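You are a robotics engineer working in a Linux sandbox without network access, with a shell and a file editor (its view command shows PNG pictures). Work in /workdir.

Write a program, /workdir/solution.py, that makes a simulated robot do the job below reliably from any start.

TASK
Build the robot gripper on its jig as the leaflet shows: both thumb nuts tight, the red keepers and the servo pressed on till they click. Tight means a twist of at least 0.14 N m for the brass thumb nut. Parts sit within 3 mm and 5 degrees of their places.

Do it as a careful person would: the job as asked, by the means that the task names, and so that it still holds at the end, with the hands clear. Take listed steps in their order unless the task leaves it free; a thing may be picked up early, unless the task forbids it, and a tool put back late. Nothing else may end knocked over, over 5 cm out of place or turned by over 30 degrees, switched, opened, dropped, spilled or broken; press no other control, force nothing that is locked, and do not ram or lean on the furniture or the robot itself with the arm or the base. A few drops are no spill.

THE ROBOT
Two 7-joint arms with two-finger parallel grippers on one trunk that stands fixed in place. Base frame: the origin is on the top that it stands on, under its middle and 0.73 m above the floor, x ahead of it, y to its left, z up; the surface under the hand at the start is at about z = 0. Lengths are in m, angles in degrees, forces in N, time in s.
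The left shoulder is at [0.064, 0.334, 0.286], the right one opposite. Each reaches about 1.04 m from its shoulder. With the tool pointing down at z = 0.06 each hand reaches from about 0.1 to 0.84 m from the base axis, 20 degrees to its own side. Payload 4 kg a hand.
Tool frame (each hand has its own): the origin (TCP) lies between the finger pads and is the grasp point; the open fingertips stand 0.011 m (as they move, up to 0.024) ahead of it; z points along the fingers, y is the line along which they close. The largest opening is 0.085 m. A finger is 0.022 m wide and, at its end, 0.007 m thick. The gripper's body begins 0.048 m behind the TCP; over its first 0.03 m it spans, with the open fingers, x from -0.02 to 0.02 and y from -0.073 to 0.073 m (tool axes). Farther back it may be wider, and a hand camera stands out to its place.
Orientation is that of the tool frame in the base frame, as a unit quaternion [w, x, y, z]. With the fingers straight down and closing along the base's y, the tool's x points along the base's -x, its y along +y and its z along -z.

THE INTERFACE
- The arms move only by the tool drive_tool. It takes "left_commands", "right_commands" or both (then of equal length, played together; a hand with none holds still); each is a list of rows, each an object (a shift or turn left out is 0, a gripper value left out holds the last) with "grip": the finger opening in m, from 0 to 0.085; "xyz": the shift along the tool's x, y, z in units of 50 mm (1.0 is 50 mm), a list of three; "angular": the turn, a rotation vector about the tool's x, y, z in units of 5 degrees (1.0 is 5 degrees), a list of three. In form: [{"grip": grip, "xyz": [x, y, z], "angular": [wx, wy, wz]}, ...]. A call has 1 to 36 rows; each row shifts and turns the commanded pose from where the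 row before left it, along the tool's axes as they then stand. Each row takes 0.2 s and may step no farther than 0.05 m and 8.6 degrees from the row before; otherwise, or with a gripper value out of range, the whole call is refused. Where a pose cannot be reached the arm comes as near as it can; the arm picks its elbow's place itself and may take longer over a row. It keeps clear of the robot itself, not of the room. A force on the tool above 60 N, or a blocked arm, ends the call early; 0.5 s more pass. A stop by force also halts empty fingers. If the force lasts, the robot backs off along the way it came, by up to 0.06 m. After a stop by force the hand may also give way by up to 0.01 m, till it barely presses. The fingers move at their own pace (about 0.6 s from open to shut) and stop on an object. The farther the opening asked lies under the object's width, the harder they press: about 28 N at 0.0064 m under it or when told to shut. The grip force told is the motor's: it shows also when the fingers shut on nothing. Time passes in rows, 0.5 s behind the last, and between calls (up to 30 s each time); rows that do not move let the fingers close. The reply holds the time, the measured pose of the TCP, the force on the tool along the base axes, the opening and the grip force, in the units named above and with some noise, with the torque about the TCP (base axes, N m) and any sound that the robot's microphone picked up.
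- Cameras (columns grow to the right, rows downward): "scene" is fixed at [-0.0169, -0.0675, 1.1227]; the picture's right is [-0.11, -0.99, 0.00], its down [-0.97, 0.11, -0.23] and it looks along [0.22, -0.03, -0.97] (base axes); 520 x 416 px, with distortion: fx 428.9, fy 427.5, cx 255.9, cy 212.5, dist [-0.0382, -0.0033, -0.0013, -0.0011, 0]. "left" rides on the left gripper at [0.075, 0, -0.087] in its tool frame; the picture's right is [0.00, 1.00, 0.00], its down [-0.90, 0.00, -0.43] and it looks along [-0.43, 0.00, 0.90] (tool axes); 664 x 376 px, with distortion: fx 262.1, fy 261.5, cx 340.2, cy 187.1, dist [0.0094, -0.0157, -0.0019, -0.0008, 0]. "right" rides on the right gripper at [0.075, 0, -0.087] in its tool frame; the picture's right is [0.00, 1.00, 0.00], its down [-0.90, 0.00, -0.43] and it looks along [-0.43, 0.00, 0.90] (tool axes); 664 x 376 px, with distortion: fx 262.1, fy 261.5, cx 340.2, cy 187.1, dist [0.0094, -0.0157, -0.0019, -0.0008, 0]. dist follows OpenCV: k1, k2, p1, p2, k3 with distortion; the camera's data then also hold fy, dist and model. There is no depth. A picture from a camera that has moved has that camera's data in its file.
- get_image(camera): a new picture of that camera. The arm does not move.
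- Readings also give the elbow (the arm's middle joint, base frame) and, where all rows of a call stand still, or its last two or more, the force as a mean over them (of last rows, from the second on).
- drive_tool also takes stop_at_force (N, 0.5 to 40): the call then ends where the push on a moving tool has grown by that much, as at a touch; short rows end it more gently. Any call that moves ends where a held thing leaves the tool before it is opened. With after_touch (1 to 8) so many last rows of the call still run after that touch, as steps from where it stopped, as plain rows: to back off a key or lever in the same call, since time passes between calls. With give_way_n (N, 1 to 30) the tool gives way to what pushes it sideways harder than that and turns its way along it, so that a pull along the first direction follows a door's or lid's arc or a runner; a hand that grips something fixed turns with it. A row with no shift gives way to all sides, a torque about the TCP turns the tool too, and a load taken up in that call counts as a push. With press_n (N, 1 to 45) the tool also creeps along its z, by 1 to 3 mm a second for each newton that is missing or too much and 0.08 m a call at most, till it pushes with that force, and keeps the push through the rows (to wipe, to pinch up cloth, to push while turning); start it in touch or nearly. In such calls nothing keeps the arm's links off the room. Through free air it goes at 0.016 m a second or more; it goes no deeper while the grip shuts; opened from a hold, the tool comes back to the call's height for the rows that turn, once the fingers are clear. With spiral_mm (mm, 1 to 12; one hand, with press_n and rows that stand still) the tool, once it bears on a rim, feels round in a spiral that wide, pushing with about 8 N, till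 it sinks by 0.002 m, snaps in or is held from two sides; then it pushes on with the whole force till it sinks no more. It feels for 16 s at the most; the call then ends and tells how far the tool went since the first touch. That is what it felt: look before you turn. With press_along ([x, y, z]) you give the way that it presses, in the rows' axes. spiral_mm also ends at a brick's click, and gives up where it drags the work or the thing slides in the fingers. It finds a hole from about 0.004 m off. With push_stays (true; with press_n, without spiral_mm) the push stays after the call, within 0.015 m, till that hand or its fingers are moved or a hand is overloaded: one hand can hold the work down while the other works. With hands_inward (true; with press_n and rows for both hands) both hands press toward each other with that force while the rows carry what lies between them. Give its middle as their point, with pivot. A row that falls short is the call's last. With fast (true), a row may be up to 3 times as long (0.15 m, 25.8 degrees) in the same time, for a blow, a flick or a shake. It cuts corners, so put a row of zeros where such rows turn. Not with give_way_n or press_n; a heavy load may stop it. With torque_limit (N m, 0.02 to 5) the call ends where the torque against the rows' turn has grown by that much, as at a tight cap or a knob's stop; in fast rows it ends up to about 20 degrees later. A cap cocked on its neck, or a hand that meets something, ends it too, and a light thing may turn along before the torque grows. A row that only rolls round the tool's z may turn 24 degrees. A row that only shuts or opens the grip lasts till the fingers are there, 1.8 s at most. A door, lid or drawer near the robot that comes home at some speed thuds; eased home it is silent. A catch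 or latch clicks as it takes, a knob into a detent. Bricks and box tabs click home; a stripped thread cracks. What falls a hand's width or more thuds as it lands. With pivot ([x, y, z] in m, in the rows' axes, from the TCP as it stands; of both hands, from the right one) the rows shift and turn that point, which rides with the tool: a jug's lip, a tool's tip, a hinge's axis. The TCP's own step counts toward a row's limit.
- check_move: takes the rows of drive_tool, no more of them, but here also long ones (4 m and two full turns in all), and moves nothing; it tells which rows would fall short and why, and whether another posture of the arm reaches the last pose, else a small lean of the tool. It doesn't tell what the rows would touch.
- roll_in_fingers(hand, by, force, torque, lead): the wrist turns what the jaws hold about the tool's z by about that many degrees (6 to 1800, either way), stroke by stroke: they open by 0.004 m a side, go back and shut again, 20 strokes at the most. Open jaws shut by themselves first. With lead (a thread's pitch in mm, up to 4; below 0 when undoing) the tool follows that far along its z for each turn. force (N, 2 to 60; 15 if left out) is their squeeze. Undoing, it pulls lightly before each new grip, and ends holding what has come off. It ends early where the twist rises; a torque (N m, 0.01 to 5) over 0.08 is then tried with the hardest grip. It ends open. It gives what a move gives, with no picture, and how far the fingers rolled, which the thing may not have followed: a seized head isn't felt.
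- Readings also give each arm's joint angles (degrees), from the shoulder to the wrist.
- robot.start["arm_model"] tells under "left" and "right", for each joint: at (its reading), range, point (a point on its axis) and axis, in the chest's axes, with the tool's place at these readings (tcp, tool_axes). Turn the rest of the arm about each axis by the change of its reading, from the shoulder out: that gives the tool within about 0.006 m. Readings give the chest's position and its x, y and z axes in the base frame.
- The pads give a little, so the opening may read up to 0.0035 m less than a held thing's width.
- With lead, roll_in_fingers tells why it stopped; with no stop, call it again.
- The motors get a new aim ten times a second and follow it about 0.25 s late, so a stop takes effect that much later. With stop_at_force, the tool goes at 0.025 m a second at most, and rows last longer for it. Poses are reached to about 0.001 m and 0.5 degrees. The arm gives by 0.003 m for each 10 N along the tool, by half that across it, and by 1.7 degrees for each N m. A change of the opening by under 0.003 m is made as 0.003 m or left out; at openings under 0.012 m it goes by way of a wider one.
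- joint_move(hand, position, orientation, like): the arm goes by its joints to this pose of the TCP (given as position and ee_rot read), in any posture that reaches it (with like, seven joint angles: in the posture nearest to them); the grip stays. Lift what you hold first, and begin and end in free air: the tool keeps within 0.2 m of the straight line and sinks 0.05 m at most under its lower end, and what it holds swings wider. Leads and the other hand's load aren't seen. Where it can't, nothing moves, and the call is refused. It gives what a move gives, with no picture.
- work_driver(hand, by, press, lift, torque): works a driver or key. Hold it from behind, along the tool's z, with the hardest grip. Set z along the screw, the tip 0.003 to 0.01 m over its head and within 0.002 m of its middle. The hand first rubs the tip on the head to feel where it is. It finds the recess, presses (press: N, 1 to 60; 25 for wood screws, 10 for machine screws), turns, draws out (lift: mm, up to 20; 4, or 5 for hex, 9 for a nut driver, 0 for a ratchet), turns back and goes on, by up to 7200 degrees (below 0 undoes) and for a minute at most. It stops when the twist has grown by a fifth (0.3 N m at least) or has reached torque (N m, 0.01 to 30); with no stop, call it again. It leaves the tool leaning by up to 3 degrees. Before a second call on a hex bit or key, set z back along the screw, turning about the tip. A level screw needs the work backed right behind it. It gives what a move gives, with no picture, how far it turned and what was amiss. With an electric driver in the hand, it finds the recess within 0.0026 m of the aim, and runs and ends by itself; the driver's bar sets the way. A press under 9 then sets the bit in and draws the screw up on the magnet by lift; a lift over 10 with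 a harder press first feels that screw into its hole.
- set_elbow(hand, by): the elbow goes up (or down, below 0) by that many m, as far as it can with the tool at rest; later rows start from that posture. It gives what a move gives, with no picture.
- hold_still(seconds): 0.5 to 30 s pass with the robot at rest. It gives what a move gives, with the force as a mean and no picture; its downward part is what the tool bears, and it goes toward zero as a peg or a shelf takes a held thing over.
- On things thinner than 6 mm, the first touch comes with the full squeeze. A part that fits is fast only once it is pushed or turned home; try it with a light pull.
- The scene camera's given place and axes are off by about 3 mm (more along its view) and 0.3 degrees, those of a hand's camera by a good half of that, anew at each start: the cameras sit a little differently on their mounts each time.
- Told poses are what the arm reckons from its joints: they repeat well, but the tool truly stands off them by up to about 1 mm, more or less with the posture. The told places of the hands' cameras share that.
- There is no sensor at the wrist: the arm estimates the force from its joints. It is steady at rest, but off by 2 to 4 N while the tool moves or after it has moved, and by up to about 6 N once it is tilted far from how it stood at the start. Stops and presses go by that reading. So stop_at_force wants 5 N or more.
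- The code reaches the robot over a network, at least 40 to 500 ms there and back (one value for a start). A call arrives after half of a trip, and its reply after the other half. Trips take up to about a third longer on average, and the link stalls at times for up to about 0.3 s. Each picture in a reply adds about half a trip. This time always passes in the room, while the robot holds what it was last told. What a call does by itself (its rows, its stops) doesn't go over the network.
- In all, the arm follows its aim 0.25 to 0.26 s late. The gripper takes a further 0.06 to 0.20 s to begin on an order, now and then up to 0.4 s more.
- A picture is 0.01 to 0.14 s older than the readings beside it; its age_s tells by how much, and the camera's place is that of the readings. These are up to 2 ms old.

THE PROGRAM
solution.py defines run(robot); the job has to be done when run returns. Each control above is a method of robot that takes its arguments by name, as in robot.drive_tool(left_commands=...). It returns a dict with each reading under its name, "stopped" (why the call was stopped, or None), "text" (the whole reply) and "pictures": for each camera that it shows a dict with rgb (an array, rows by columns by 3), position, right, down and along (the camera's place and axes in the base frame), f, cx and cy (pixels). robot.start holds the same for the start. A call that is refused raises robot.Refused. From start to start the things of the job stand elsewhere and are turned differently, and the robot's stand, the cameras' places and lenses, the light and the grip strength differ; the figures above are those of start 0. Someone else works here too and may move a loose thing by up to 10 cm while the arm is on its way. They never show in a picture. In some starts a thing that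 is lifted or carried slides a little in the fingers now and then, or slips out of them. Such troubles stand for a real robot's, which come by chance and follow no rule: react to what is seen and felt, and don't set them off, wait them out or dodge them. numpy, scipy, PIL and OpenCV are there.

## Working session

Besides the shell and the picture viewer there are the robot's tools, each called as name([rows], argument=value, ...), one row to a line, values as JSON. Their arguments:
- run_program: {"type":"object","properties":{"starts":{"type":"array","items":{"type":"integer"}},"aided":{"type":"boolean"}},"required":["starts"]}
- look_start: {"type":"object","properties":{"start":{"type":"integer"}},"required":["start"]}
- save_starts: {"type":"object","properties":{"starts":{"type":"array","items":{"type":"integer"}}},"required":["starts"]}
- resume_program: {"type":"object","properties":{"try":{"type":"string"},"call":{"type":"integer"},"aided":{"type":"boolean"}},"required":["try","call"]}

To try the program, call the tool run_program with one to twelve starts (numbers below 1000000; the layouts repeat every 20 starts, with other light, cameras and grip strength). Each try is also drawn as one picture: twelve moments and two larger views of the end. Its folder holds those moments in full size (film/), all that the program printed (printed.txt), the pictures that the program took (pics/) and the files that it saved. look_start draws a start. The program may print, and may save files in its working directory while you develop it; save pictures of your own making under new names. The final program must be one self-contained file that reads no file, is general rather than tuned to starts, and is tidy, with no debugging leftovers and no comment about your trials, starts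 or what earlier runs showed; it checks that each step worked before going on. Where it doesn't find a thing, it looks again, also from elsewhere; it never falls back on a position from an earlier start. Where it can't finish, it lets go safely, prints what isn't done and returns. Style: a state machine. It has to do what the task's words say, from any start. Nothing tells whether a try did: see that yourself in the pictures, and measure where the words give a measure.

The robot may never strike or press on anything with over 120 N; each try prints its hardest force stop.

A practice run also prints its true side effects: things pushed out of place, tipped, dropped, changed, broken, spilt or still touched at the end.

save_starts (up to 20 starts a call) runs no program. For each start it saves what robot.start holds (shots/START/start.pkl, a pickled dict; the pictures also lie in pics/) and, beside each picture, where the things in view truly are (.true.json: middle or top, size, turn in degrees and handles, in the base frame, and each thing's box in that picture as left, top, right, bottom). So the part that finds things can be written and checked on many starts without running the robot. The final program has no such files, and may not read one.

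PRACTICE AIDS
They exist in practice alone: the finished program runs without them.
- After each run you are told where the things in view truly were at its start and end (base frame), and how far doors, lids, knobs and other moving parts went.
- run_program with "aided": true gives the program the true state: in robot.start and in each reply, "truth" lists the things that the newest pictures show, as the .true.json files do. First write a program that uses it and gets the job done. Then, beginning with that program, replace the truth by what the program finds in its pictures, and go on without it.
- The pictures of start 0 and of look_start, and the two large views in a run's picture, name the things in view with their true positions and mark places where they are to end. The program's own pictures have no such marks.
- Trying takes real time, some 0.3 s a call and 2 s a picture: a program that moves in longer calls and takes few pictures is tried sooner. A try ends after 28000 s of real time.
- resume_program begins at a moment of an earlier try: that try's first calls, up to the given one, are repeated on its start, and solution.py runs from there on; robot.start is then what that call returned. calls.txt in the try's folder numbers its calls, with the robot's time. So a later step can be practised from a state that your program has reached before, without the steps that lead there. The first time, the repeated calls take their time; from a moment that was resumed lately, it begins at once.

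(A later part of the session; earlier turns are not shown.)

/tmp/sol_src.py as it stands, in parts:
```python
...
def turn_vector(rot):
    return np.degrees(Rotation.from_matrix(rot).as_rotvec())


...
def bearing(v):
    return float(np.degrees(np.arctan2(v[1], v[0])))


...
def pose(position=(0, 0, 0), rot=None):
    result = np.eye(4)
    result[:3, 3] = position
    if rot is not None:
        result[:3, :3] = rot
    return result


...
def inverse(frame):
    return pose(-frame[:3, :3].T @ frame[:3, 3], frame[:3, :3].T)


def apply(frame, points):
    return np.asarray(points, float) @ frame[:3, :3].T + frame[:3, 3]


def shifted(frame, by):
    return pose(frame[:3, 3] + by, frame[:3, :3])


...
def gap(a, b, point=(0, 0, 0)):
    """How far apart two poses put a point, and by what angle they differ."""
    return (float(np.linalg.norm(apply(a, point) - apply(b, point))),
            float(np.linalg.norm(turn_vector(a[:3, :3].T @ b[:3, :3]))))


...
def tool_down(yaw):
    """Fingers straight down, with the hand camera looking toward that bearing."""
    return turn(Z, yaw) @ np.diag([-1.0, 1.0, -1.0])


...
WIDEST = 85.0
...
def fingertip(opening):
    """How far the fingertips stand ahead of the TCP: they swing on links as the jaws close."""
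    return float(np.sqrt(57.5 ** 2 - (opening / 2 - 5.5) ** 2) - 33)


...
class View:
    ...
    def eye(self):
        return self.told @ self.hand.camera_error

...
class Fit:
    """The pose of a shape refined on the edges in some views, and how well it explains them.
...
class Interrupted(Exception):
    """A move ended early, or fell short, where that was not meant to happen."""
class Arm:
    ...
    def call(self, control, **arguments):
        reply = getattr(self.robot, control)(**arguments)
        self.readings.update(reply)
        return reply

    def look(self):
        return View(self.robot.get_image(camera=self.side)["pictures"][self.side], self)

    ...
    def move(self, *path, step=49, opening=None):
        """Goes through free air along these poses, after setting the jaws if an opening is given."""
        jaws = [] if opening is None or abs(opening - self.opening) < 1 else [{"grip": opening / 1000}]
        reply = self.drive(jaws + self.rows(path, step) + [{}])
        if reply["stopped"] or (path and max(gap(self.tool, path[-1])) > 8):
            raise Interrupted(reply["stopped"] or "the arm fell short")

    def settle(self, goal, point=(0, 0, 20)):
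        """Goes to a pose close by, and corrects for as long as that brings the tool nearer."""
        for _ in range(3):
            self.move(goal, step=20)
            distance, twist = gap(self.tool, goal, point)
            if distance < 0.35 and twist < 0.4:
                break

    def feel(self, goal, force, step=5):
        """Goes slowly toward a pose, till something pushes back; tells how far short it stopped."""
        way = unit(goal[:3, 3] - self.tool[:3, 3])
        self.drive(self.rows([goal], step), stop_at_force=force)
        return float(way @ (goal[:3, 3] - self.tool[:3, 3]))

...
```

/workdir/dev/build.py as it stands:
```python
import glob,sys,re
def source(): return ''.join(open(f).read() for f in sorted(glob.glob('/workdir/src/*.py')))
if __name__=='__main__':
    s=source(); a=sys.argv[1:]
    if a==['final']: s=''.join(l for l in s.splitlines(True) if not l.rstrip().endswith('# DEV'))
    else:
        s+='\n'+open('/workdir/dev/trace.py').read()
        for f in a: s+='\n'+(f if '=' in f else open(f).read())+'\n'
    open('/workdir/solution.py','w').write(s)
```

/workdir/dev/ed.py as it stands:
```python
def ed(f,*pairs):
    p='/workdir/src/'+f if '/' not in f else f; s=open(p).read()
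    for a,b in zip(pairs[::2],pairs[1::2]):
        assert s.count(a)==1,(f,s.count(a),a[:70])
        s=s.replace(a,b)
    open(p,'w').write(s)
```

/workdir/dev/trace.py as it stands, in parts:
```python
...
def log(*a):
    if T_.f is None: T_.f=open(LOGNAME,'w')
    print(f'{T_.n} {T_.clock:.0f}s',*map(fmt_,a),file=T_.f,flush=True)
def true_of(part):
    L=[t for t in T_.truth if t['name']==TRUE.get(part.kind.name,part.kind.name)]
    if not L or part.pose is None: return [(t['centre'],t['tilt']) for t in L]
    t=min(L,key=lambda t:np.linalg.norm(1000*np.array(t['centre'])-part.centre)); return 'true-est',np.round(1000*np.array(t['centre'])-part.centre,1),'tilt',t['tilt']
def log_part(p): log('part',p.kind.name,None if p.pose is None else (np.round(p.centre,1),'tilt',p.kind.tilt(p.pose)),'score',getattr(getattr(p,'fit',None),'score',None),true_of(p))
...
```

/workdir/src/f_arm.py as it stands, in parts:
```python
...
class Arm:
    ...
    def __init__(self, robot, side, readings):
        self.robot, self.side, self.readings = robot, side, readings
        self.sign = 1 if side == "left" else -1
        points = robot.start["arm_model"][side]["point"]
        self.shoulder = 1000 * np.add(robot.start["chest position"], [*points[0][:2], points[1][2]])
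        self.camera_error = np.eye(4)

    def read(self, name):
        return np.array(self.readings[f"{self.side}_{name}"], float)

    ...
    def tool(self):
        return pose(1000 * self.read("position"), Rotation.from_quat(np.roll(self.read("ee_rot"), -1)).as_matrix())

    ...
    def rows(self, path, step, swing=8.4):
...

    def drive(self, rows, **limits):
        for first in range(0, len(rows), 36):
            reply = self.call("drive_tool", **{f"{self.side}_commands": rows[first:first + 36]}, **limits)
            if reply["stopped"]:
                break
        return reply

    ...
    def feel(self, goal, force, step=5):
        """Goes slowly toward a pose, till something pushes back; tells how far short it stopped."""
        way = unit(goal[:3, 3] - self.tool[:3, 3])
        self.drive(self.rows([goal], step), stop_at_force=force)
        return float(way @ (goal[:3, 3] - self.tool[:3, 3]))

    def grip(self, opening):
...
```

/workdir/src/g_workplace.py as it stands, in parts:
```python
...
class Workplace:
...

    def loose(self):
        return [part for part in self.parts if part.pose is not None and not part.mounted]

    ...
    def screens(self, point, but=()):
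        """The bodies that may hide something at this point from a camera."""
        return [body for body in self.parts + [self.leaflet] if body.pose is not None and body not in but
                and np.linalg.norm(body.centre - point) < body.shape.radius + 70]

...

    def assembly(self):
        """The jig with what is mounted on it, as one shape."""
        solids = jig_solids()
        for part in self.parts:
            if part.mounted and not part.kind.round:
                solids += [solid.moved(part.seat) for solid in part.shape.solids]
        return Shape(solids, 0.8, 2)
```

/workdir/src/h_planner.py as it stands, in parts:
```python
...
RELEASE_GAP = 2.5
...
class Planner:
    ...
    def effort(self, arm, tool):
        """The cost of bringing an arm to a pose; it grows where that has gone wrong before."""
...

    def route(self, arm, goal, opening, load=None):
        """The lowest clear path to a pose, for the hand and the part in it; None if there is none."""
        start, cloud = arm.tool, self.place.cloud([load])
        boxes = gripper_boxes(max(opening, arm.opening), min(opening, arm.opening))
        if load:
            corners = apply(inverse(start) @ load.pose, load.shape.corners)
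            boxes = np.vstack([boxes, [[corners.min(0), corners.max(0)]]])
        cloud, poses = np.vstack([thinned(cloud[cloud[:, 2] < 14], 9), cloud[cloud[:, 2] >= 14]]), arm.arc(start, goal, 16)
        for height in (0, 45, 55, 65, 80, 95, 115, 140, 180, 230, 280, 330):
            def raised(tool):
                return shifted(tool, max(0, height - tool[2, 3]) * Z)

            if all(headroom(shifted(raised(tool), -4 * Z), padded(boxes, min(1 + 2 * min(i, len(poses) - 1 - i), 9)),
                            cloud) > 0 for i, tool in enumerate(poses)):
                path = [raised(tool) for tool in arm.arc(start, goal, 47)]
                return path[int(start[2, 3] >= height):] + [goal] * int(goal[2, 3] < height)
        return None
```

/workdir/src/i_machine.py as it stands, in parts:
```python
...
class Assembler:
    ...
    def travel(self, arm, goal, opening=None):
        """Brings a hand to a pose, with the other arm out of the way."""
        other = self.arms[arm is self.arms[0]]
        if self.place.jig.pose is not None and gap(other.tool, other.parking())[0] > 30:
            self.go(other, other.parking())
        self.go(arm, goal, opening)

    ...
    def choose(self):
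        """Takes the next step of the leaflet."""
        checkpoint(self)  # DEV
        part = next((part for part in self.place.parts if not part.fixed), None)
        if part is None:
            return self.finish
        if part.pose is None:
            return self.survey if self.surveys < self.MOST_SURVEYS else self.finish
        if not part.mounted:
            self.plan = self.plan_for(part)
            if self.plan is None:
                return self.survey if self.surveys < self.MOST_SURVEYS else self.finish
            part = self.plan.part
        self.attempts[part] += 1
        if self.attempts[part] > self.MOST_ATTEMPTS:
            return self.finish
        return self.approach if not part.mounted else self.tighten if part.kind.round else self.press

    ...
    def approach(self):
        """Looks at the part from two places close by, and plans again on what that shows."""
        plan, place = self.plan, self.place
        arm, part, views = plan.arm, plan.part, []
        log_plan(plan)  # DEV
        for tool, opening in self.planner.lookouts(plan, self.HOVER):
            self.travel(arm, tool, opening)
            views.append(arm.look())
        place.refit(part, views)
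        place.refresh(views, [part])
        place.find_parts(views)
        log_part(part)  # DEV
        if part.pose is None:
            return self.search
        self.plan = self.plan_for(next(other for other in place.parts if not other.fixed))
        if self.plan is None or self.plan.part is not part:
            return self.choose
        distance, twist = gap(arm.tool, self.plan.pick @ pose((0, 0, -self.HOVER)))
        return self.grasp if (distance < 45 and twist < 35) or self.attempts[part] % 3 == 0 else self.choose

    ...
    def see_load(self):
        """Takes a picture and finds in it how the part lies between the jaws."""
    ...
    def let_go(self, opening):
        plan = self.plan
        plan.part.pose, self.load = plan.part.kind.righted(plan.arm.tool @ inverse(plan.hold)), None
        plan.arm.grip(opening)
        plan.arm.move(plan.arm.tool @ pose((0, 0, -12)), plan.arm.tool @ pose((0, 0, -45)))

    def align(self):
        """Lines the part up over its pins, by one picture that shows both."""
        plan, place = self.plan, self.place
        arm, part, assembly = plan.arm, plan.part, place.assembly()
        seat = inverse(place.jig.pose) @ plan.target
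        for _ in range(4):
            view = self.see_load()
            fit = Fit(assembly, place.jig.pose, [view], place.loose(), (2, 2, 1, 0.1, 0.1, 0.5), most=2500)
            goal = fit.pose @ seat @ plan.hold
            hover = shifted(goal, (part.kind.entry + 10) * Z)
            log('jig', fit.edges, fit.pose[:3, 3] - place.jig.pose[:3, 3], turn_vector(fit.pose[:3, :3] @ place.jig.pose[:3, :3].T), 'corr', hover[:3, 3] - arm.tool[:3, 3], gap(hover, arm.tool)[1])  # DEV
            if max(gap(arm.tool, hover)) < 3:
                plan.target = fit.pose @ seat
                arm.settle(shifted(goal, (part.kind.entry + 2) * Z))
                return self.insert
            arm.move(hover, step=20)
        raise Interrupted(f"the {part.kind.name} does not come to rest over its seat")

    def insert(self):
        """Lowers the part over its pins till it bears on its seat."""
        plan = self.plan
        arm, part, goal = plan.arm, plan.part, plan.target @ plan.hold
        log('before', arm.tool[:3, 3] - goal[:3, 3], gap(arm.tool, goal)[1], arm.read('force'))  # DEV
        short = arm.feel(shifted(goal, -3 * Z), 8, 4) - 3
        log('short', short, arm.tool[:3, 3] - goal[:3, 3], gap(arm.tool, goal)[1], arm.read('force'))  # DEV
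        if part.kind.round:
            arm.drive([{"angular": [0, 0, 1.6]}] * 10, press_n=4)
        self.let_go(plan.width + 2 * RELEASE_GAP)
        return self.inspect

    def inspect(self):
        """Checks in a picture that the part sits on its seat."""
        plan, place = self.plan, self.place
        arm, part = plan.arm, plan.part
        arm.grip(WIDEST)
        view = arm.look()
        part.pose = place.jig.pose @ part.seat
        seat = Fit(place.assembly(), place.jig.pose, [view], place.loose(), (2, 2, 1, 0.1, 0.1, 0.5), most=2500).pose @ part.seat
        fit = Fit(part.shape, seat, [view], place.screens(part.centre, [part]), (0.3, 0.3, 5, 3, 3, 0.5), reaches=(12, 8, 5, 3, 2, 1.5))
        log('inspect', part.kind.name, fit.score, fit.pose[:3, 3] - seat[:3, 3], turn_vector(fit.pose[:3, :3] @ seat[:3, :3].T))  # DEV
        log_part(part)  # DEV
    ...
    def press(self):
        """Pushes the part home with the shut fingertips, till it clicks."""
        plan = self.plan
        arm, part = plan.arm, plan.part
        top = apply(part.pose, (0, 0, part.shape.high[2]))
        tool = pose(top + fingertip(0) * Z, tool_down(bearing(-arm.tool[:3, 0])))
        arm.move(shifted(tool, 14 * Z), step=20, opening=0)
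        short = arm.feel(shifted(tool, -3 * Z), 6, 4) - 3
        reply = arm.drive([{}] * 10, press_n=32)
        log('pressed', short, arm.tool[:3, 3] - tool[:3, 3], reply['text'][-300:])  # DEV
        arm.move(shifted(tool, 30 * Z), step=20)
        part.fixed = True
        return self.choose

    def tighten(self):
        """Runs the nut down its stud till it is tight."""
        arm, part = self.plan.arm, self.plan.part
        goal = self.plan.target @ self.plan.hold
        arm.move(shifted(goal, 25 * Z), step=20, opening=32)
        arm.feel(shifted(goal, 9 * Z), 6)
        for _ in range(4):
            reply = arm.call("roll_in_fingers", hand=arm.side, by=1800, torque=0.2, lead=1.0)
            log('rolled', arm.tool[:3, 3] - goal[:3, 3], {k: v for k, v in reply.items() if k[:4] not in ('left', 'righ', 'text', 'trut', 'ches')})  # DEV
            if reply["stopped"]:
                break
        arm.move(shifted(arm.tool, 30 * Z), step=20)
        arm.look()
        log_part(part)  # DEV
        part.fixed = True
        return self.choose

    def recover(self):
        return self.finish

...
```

```bash
cd /workdir/dev; python3 - <<'EOF'
from ed import ed
ed('f_arm.py',"""309.5
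""","""309.5
    NEWTONS_PER_MM = 2.4
""","""        self.camera_error = np.eye(4)
""","""        self.camera_error, self.easing = np.eye(4), []
""","""    def drive(self, rows, **limits):
""","""    def drive(self, rows, **limits):
        \"\"\"Plays rows, after taking off any push that the last move has left on.\"\"\"
        rows, self.easing = self.easing + rows, []
""","""        self.drive(self.rows([goal], step), stop_at_force=force)
        return float(way @ (goal[:3, 3] - self.tool[:3, 3]))
""","""        stopped = self.drive(self.rows([goal], step), stop_at_force=force)["stopped"]
        short = float(way @ (goal[:3, 3] - self.tool[:3, 3]))
        if short > 1 and not stopped:
            self.easing = self.rows([shifted(self.tool, -short * way)], 20) + [{}]
        return short

    def push(self, force, rows, **options):
        \"\"\"Plays rows while pressing straight down.\"\"\"
        reply = self.drive(rows, press_n=force, press_along=(-self.tool[2, :3]).tolist(), **options)
        self.easing = self.rows([shifted(self.tool, force / self.NEWTONS_PER_MM * Z)], 20) + [{}]
        return reply
""")
ed('i_machine.py','arm.drive([{"angular": [0, 0, 1.6]}] * 10, press_n=4)','arm.push(4, [{"angular": [0, 0, 1.6]}] * 10)','arm.drive([{}] * 10, press_n=32)','arm.push(32, [{}] * 10)',", reply['text'][-300:])",")",
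"{k: v for k, v in reply.items() if k[:4] not in ('left', 'righ', 'text', 'trut', 'ches')})","arm.read('force'), arm.read('moment'))")
EOF
python3 build.py "RESUME='/workdir/runs/010_start11/ck283.pkl'"
```

```text
(no output)
```

resume_program(try="010_start11", call=283, aided=true)

```text
start 11: the program crashed; ended at 404 s after 0 calls; force stops 0; side effects: none; picture: runs/011_start11/film.png
truly, at the start (base frame, m): white palm plate middle [0.399, 0.233, 0.029], turned 89.0 degrees; yellow-dot gripper finger middle [0.305, 0.572, 0.018], turned -167.0 degrees; yellow gear arm middle [0.338, 0.133, 0.016], turned -138.0 degrees; orange link middle [0.377, -0.253, 0.009], turned -119.0 degrees; blue-dot gripper finger middle [0.469, 0.431, 0.019], turned 58.0 degrees; blue gear arm middle [0.365, -0.132, 0.017], turned -125.0 degrees; orange link middle [0.32, -0.245, 0.017], turned -90.0 degrees; aluminium wrist stub middle [0.154, 0.281, 0.01], turned -163.0 degrees; white cover plate middle [0.481, 0.1, 0.008], turned 2.0 degrees; red pin keeper middle [0.27, -0.325, 0.017], turned 0.0 degrees; red pin keeper middle [0.32, -0.325, 0.017], turned 0.0 degrees; brass thumb nut middle [0.515, -0.216, 0.007], turned 128.0 degrees; brass thumb nut middle [0.517, -0.168, 0.007], turned 60.0 degrees; black servo middle [0.306, 0.014, 0.027], turned 36.0 degrees; leaflet middle [0.624, 0.1, 0.133], turned -90.0 degrees
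truly, at the end (base frame, m): white palm plate middle [0.32, 0.11, 0.029], turned 180.0 degrees; yellow-dot gripper finger middle [0.361, 0.019, 0.023], turned 166.0 degrees; yellow gear arm middle [0.35, 0.078, 0.028], turned 180.0 degrees; orange link middle [0.348, 0.046, 0.025], turned -35.0 degrees; blue-dot gripper finger middle [0.279, 0.018, 0.023], turned -166.0 degrees; blue gear arm middle [0.29, 0.079, 0.025], turned -180.0 degrees; orange link middle [0.292, 0.046, 0.025], turned -145.0 degrees; aluminium wrist stub middle [0.32, 0.174, 0.025], turned 180.0 degrees; white cover plate middle [0.481, 0.1, 0.008], turned 2.0 degrees; red pin keeper middle [0.269, 0.046, 0.035], turned 13.0 degrees; red pin keeper middle [0.32, -0.325, 0.017], turned 0.0 degrees; brass thumb nut middle [0.515, -0.216, 0.007], turned 128.0 degrees; brass thumb nut middle [0.517, -0.168, 0.007], turned 60.0 degrees; black servo middle [0.191, 0.059, 0.019], turned 45.0 degrees; leaflet middle [0.624, 0.1, 0.133], turned -90.0 degrees
Traceback (most recent call last):
  File "solution.py", line 1881, in run
    T_.m=m; m.run()
            ~~~~~^^
  File "solution.py", line 1570, in run
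    state = state()
  File "solution.py", line 1783, in press
    arm, part = plan.arm, plan.part
                ^^^^^^^^
AttributeError: 'NoneType' object has no attribute 'arm'
```

```bash
cd /workdir/dev; python3 - <<'EOF'
from ed import ed
ed('h_planner.py',"""    def route(self""","""    def overhead(self, part, opening, height):
        \"\"\"The handiest arm and pose with the fingers straight down, their tips that high over a seat.\"\"\"
        seat = self.place.jig.pose @ part.seat
        position = apply(seat, part.shape.centre * [1, 1, 0]) + (height + fingertip(opening)) * Z
        yaws = bearing(seat[:3, 0]) + np.arange(0, 360, 15 if part.kind.round else 90)
        options = [(arm, pose(position, tool_down(yaw))) for arm in self.arms for yaw in yaws]
        return min(options, key=lambda option: self.effort(*option))

    def route(self""")
ed('g_workplace.py',"""    def assembly(self):
""","""    def jig_in(self, view):
        \"\"\"The jig's pose as one close view shows it, which takes in the arm's small error at that place.\"\"\"
        fit = Fit(self.assembly(), self.jig.pose, [view], self.loose(), (2, 2, 1.5, 0.1, 0.1, 0.3), most=2500)
        log('  jig', fit.edges, fit.pose[:3, 3] - self.jig.pose[:3, 3], turn_vector(fit.pose[:3, :3] @ self.jig.pose[:3, :3].T))  # DEV
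        return fit.pose

    def assembly(self):
""","if part.mounted and not part.kind.round:","if part.fixed:")
s=open('/workdir/src/i_machine.py').read()
a=s.index("    def align(self):"); b=s.index("    def recover(self):")
s=s[:a]+'''    def align(self):
        """Lines the part up over its pins, by one picture that shows both."""
        plan, place = self.plan, self.place
        arm, part = plan.arm, plan.part
        for _ in range(4):
            self.goal = place.jig_in(self.see_load()) @ inverse(place.jig.pose) @ plan.target @ plan.hold
            hover = shifted(self.goal, (part.kind.entry + 10) * Z)
            if max(gap(arm.tool, hover)) < 4:
                arm.settle(shifted(self.goal, (part.kind.entry + 2.5) * Z))
                return self.insert
            arm.move(hover, step=20)
        raise Interrupted(f"the {part.kind.name} does not come to rest over its seat")

    def insert(self):
        """Lowers the part over its pins till it bears on its seat."""
        plan, goal = self.plan, self.goal
        arm, part = plan.arm, plan.part
        log('before', arm.tool[:3, 3] - goal[:3, 3], gap(arm.tool, goal)[1], arm.read('force'))  # DEV
        short = arm.feel(shifted(goal, -3 * Z), 8, 4) - 3
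        log('short', short, arm.tool[:3, 3] - goal[:3, 3], gap(arm.tool, goal)[1], arm.read('force'))  # DEV
        if short > 4 and not part.kind.round and self.attempts[part] < 6:
            self.attempts[part] += 1
            arm.move(shifted(goal, (part.kind.entry + 10) * Z), step=8)
            return self.align
        if part.kind.round:
            for _ in range(2):
                arm.push(5, [{"angular": [0, 0, 1.6]}] * 10)
                log('turned', arm.tool[:3, 3] - goal[:3, 3], arm.read('force'), arm.read('moment'))  # DEV
        self.let_go(plan.width + 2 * RELEASE_GAP)
        part.mounted = True
        return self.inspect

    def inspect(self):
        """Checks in a picture that the part sits on its seat."""
        place, part = self.place, self.place.next_part()
        arm, tool = self.planner.overhead(part, WIDEST, part.shape.high[2] + 35)
        self.travel(arm, tool, WIDEST)
        view = arm.look()
        part.pose = place.jig.pose @ part.seat
        seat = place.jig_in(view) @ part.seat
        fit = Fit(part.shape, shifted(seat, 7 * part.kind.round * Z), [view], place.screens(part.centre, [part]), (0.3, 0.3, 5, 3, 3, 0.5), reaches=(12, 8, 5, 3, 2, 1.5))
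        log('inspect', part.kind.name, fit.score, fit.pose[:3, 3] - seat[:3, 3], turn_vector(fit.pose[:3, :3] @ seat[:3, :3].T), true_of(part))  # DEV
        self.goal = pose(seat[:3, 3], tool[:3, :3])
        self.rise = fit.pose[2, 3] - seat[2, 3]
        part.fixed = part.fixed or part.kind.fixing == "set"
        return self.choose if part.fixed else self.tighten if part.kind.round else self.press

    def press(self):
        """Pushes the part home with the shut fingertips, till it clicks."""
        arm, part = self.arm, self.place.next_part()
        tool = shifted(self.goal, (part.shape.high[2] + fingertip(0)) * Z)
        arm.move(shifted(tool, 14 * Z), step=20, opening=0)
        short = arm.feel(shifted(tool, -3 * Z), 6, 4) - 3
        arm.push(32, [{}] * 10)
        log('pressed', short, arm.tool[:3, 3] - tool[:3, 3])  # DEV
        arm.move(shifted(tool, 30 * Z), step=20)
        part.fixed = True
        return self.choose

    def tighten(self):
        """Runs the nut down its stud till it is tight."""
        arm, part = self.arm, self.place.next_part()
        goal = shifted(self.goal, (7.6 + fingertip(20)) * Z)
        arm.move(shifted(goal, 22 * Z), step=20, opening=32)
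        arm.settle(shifted(goal, 19 * Z))
        arm.feel(shifted(goal, self.rise * Z), 6)
        log('start', arm.tool[:3, 3] - goal[:3, 3])  # DEV
        for _ in range(6):
            reply = arm.call("roll_in_fingers", hand=arm.side, by=1800, torque=0.2, lead=1.0)
            log('rolled', arm.tool[:3, 3] - goal[:3, 3], arm.read('force'), arm.read('moment'))  # DEV
            arm.look()
            log_part(part)  # DEV
            if reply["stopped"]:
                break
        arm.move(shifted(arm.tool, 30 * Z), step=20)
        part.fixed = True
        return self.choose

'''+s[b:]
open('/workdir/src/i_machine.py','w').write(s)
ed('i_machine.py',"part = next((part for part in self.place.parts if not part.fixed), None)","part = self.place.next_part()",
"self.approach if not part.mounted else self.tighten if part.kind.round else self.press","self.inspect if part.mounted else self.approach",
"next(other for other in place.parts if not other.fixed)","place.next_part()")
ed('g_workplace.py',"""    def loose(self):""","""    def next_part(self):
        return next((part for part in self.parts if not part.fixed), None)

    def loose(self):""")
EOF
python3 build.py "RESUME='/workdir/runs/010_start11/ck283.pkl'"
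```

```text
(no output)
```

resume_program(try="010_start11", call=283, aided=true)

```text
start 11: the program ran to its end; ended at 957 s after 163 calls; force stops 0; side effects: none; picture: runs/012_start11/film.png
truly, at the start (base frame, m): white palm plate middle [0.399, 0.233, 0.029], turned 89.0 degrees; yellow-dot gripper finger middle [0.305, 0.572, 0.018], turned -167.0 degrees; yellow gear arm middle [0.338, 0.133, 0.016], turned -138.0 degrees; orange link middle [0.377, -0.253, 0.009], turned -119.0 degrees; blue-dot gripper finger middle [0.469, 0.431, 0.019], turned 58.0 degrees; blue gear arm middle [0.365, -0.132, 0.017], turned -125.0 degrees; orange link middle [0.32, -0.245, 0.017], turned -90.0 degrees; aluminium wrist stub middle [0.154, 0.281, 0.01], turned -163.0 degrees; white cover plate middle [0.481, 0.1, 0.008], turned 2.0 degrees; red pin keeper middle [0.27, -0.325, 0.017], turned 0.0 degrees; red pin keeper middle [0.32, -0.325, 0.017], turned 0.0 degrees; brass thumb nut middle [0.515, -0.216, 0.007], turned 128.0 degrees; brass thumb nut middle [0.517, -0.168, 0.007], turned 60.0 degrees; black servo middle [0.306, 0.014, 0.027], turned 36.0 degrees; leaflet middle [0.624, 0.1, 0.133], turned -90.0 degrees
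truly, at the end (base frame, m): white palm plate middle [0.32, 0.11, 0.029], turned -180.0 degrees; yellow-dot gripper finger middle [0.361, 0.019, 0.023], turned 166.0 degrees; yellow gear arm middle [0.35, 0.078, 0.028], turned -179.0 degrees; orange link middle [0.349, 0.047, 0.025], turned -35.0 degrees; blue-dot gripper finger middle [0.279, 0.019, 0.023], turned -165.0 degrees; blue gear arm middle [0.29, 0.078, 0.025], turned 180.0 degrees; orange link middle [0.292, 0.046, 0.025], turned -145.0 degrees; aluminium wrist stub middle [0.319, 0.174, 0.025], turned -179.0 degrees; white cover plate middle [0.323, 0.11, 0.037], turned -179.0 degrees; red pin keeper middle [0.268, 0.046, 0.034], turned 14.0 degrees; red pin keeper middle [0.372, 0.047, 0.034], turned -14.0 degrees; brass thumb nut middle [0.32, 0.17, 0.045], turned 158.0 degrees; brass thumb nut middle [0.32, 0.124, 0.045], turned 88.0 degrees; black servo middle [0.326, 0.088, 0.054], turned -179.0 degrees
The gripper is built.
```

```bash
cd /workdir; grep -v STATE runs/012_start11/log.txt | cut -c1-420
```

```text
286 406s   jig 0.62 [-0.74  1.18  0.99] [ 0.01 -0.06  0.01]
286 406s inspect red keeper 0.71 [0.07 0.07 0.81] [ 0.9   0.66 -0.14] (true-est [ 1.  -0.1  1.5] tilt 0)
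288 411s   ! drive_tool {'stopped': "stopped in row 5 (left hand): touch", 'stopped in row 5 (left hand)': "touch"}
289 414s   ! drive_tool {'heard': 'snap'}
289 414s pressed 0.60 [-0.09 -1.04 -1.06]
290 416s plan red keeper left mount cost 2.75 w 15.00 27.00 hold [0.  0.  1.2] [ 0.  0. -1.] at [ 320. -325.   38.] roll 22 to [372.  46.  55.] 62
296 421s part red keeper ([ 319.2 -324.6   16.5] tilt 0.00) score 0.76 (true-est [ 0.8 -0.4  0.5] tilt 0)
296 421s plan red keeper left mount cost 1.91 w 15.00 27.00 hold [0.  0.  1.2] [ 0.  0. -1.] at [ 319. -325.   38.] roll 22 to [372.  46.  55.] 62
299 427s closed 14.80 15.00 (0.86 0.30)
303 432s   near 0.65 far 0.65 (0.27 0.19)
303 432s held 0.65 d [-0.72  1.12 -0.25] rot [ 0.06 -0.18  1.22] open 14.80
303 432s   jig 0.61 [-0.2   0.81  0.97] [-0.06 -0.07 -0.26]
306 436s before [-0.52 -0.38 11.56] 0.20 [-1.   0.7 -0.7]
307 438s   ! drive_tool {'stopped': "stopped in row 4 (left hand): touch", 'stopped in row 4 (left hand)': "touch"}
307 438s short 0.65 [-0.02  0.12  0.66] 0.20 [0.2 0.5 0.6]
312 443s   jig 0.59 [-0.31  0.51  1.19] [-0.09 -0.04 -0.28]
312 443s inspect red keeper 0.64 [-0.05  0.04  1.37] [ 0.23 -0.41  0.25] (true-est [ 0.3 -0.2  1.5] tilt 0)
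314 448s   ! drive_tool {'stopped': "stopped in row 5 (left hand): touch", 'stopped in row 5 (left hand)': "touch"}
315 450s   ! drive_tool {'heard': 'snap'}
315 450s pressed 0.04 [-0.11  0.2  -1.34]
316 452s plan cover plate left mount cost 1.59 w 28.00 40.00 hold [-24.    0.    1.2] [ 0.  0. -1.] at [484.  76.  25.] roll 57 to [320. 134.  55.] -127
322 457s part cover plate ([479.4 100.4   8.2] tilt 0.00) score 0.62 (true-est [ 1.6 -0.4 -0.2] tilt 0)
322 457s plan cover plate left mount cost 1.37 w 28.00 40.00 hold [-24.    0.    1.2] [ 0.  0. -1.] at [484.  77.  25.] roll 57 to [320. 134.  55.] -127
325 463s closed 28.10 28.00 (1.00 0.30)
329 470s   near 0.43 far 0.44 (0.14 0.16)
329 470s held 0.43 d [-0.23 -0.34  0.61] rot [-0.05 -0.42 -0.26] open 28.10
329 470s   jig 0.59 [ 0.3  -0.88 -0.06] [-0.01 -0.01  0.02]
332 475s before [-0.4  -0.17 23.47] 0.11 [-1.3  0.6 -1.2]
333 477s   ! drive_tool {'stopped': "stopped in row 7 (left hand): touch", 'stopped in row 7 (left hand)': "touch"}
333 477s short -0.73 [ 0.5  -0.27 -0.73] 0.21 [-1.6 -0.4  0. ]
338 482s   jig 0.46 [ 0.45 -0.73  0.54] [-0.03 -0.03 -0.11]
338 482s inspect cover plate 0.66 [ 0.17  0.19 -1.16] [0.49 1.57 0.06] (true-est [ 0.8 -0.7 -1. ] tilt 0)
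338 482s plan thumb nut right mount cost 1.45 w 20.16 32.16 hold [0.  0.  4.9] [ 0.  0. -1.] at [ 515. -215.   29.] roll 85 to [320. 170.  69.] 62
346 492s part thumb nut ([ 515.6 -215.4    7. ] tilt 0.00) score 0.49 (true-est [-0.6 -0.6 -0. ] tilt 0)
346 492s plan thumb nut right mount cost 0.16 w 20.16 32.16 hold [0.  0.  4.9] [ 0.  0. -1.] at [ 516. -215.   29.] roll 84 to [320. 170.  69.] 62
349 498s closed 20.90 20.16 (1.24 0.48)
353 504s   near 0.67 far 0.70 (0.79 3.22)
353 504s held 0.67 d [ 0.2  -2.08  0.33] rot [-0.79  0.57 -0.06] open 20.90
353 504s   jig 0.54 [1.48 1.06 0.65] [ 0.11 -0.01 -0.05]
356 508s before [-0.49  0.32 12.34] 0.33 [-0.1  1.9 -0.9]
357 510s   ! drive_tool {'stopped': "stopped in row 4 (right hand): touch", 'stopped in row 4 (right hand)': "touch"}
357 510s short 2.27 [-0.69  0.42  2.24] 0.26 [-0.4  2.7  0.5]
358 513s turned [-0.19  0.82  1.84] [-2.2  1.3  4.5] [-0.67  0.22  0.14]
359 516s turned [-3.59 -1.68 -2.46] [-6.4 -0.7 -5.9] [-0.84  0.27  0.  ]
365 531s   jig 0.61 [2.75 0.75 0.11] [0.04 0.12 0.22]
365 531s inspect thumb nut 0.76 [0.06 0.13 3.13] [-0.08 -0.99 -0.  ] (true-est [0.3 0.3 3.2] tilt 0)
370 539s start [ 0.15 -0.39  3.41]
371 603s   ! roll_in_fingers {'fingers rolled': 1030.0, 'strokes': 6}
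371 603s rolled [-1.75 -0.29  0.11] [ 0.3  2.6 -2.8] [-0.61  0.04  0.12]
372 603s part thumb nut ([319.7 169.7  46.8] tilt 0.00) score 0.49 (true-est [0.3 0.3 0.2] tilt 0)
373 673s   ! roll_in_fingers {'fingers rolled': 910.0, 'strokes': 6}
373 673s rolled [-1.45 -0.49 -1.79] [-1.1  4.2 -0.8] [-0.84 -0.25  0.02]
374 673s part thumb nut ([319.7 169.7  46.8] tilt 0.00) score 0.49 (true-est [ 0.3  0.3 -1.8] tilt 0)
375 696s   ! roll_in_fingers {'stopped': 'the twist at the wrist rose to the torque asked for', 'fingers rolled': 71.0, 'strokes': 3}
375 696s rolled [-0.95 -0.89 -1.59] [-1.8  2.7  0.5] [-0.73 -0.3  -0.1 ]
376 696s part thumb nut ([319.7 169.7  46.8] tilt 0.00) score 0.49 (true-est [ 0.3  0.3 -1.8] tilt 0)
377 698s plan thumb nut right mount cost 1.43 w 20.16 32.16 hold [0.  0.  7.3] [ 0.  0. -1.] at [ 517. -167.   32.] roll 81 to [320. 124.  71.] 60
383 704s part thumb nut ([ 517.6 -167.3    7. ] tilt 0.00) score 0.53 (true-est [-0.6 -0.7 -0. ] tilt 0)
383 704s plan thumb nut right mount cost 0.55 w 20.16 32.16 hold [0.  0.  7.3] [ 0.  0. -1.] at [ 518. -167.   32.] roll 80 to [320. 124.  71.] 60
386 710s closed 20.90 20.16 (1.26 0.16)
390 714s   near 0.69 far 0.73 (0.84 1.10)
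390 714s held 0.69 d [ 0.53 -1.69  0.47] rot [-0.52  1.83  0.03] open 20.90
390 714s   jig 0.55 [0.91 0.68 0.09] [-0.01 -0.01  0.13]
393 719s before [-0.31  0.37 12.86] 0.50 [-0.3  1.3 -1.4]
394 720s   ! drive_tool {'stopped': "stopped in row 4 (right hand): touch", 'stopped in row 4 (right hand)': "touch"}
394 720s short 3.26 [-0.51 -0.13  3.26] 0.27 [-0.7  3.6 -0.6]
395 723s turned [0.39 0.37 2.56] [-1.2  2.4  4.4] [-0.54 -0.01  0.15]
396 726s turned [ 1.09 -0.03  2.36] [2.  2.6 4.9] [-0.63  0.09  0.11]
402 741s   jig 0.60 [ 2.18  0.41 -0.14] [0.05 0.02 0.35]
402 741s inspect thumb nut 0.77 [ 0.26 -0.02  3.43] [ 0.68 -2.57 -0.  ] (true-est [0.2 0.3 3.2] tilt 0)
407 749s start [ 0.19 -0.15  3.3 ]
408 812s   ! roll_in_fingers {'fingers rolled': 1030.0, 'strokes': 6}
408 812s rolled [-0.51 -0.35  0.1 ] [-1.1  1.3 -1.2] [-0.5  -0.07  0.01]
409 812s part thumb nut ([319.8 123.7  46.8] tilt 0.00) score 0.53 (true-est [0.2 0.3 0.2] tilt 0)
410 884s   ! roll_in_fingers {'fingers rolled': 920.0, 'strokes': 6}
410 884s rolled [-1.21 -0.55 -1.2 ] [ 0.5  2.3 -0.8] [-0.55  0.15  0.08]
411 884s part thumb nut ([319.8 123.7  46.8] tilt 0.00) score 0.53 (true-est [ 0.2  0.3 -1.8] tilt 0)
412 908s   ! roll_in_fingers {'stopped': 'the twist at the wrist rose to the torque asked for', 'fingers rolled': 71.0, 'strokes': 3}
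412 908s rolled [-1.01 -0.85 -1.2 ] [ 0.3  1.5 -2.3] [-0.46  0.1   0.12]
413 908s part thumb nut ([319.8 123.7  46.8] tilt 0.00) score 0.53 (true-est [ 0.2  0.3 -1.8] tilt 0)
414 909s plan servo right mount cost 1.99 w 20.00 32.00 hold [ 0.  0. 18.] [ 0.  0. -1.] at [188.  56.  46.] roll 26 to [326.  88.  82.] -123
420 916s part servo ([191.   59.2  16.1] tilt 5.48) score 0.67 (true-est [-0.  -0.2  2.9] tilt 7)
420 916s plan servo right mount cost 1.13 w 20.00 32.00 hold [ 0.  0. 18.] [ 0.  0. -1.] at [193.  61.  42.] roll 21 to [326.  88.  82.] -123
425 923s closed 20.00 20.00 (0.92 0.43)
429 930s   near 0.64 far 0.65 (0.23 1.18)
429 930s held 0.64 d [-2.57  0.21 -0.71] rot [-0.5  -0.84 -0.55] open 20.00
429 930s   jig 0.61 [ 1.87  0.28 -0.27] [0.04 0.04 0.33]
432 934s before [-0.02 -0.01 13.07] 0.29 [-0.6  1.7 -1.9]
433 936s short -2.73 [ 0.48 -0.21 -2.73] 0.37 [2.1 1.4 1. ]
438 940s   jig 0.60 [ 1.72  0.08 -0.31] [-0.02  0.03  0.3 ]
438 940s inspect servo 0.68 [-0.11 -0.08 -2.34] [-0.01  0.54  0.24] (true-est [-0.8  0.3 -1.1] tilt 0)
440 946s   ! drive_tool {'stopped': "stopped in row 5 (right hand): touch", 'stopped in row 5 (right hand)': "touch"}
441 948s   ! drive_tool {'heard': 'snap'}
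441 948s pressed -0.65 [-0.52  1.11 -2.33]
446 957s END cpu 17.15
```

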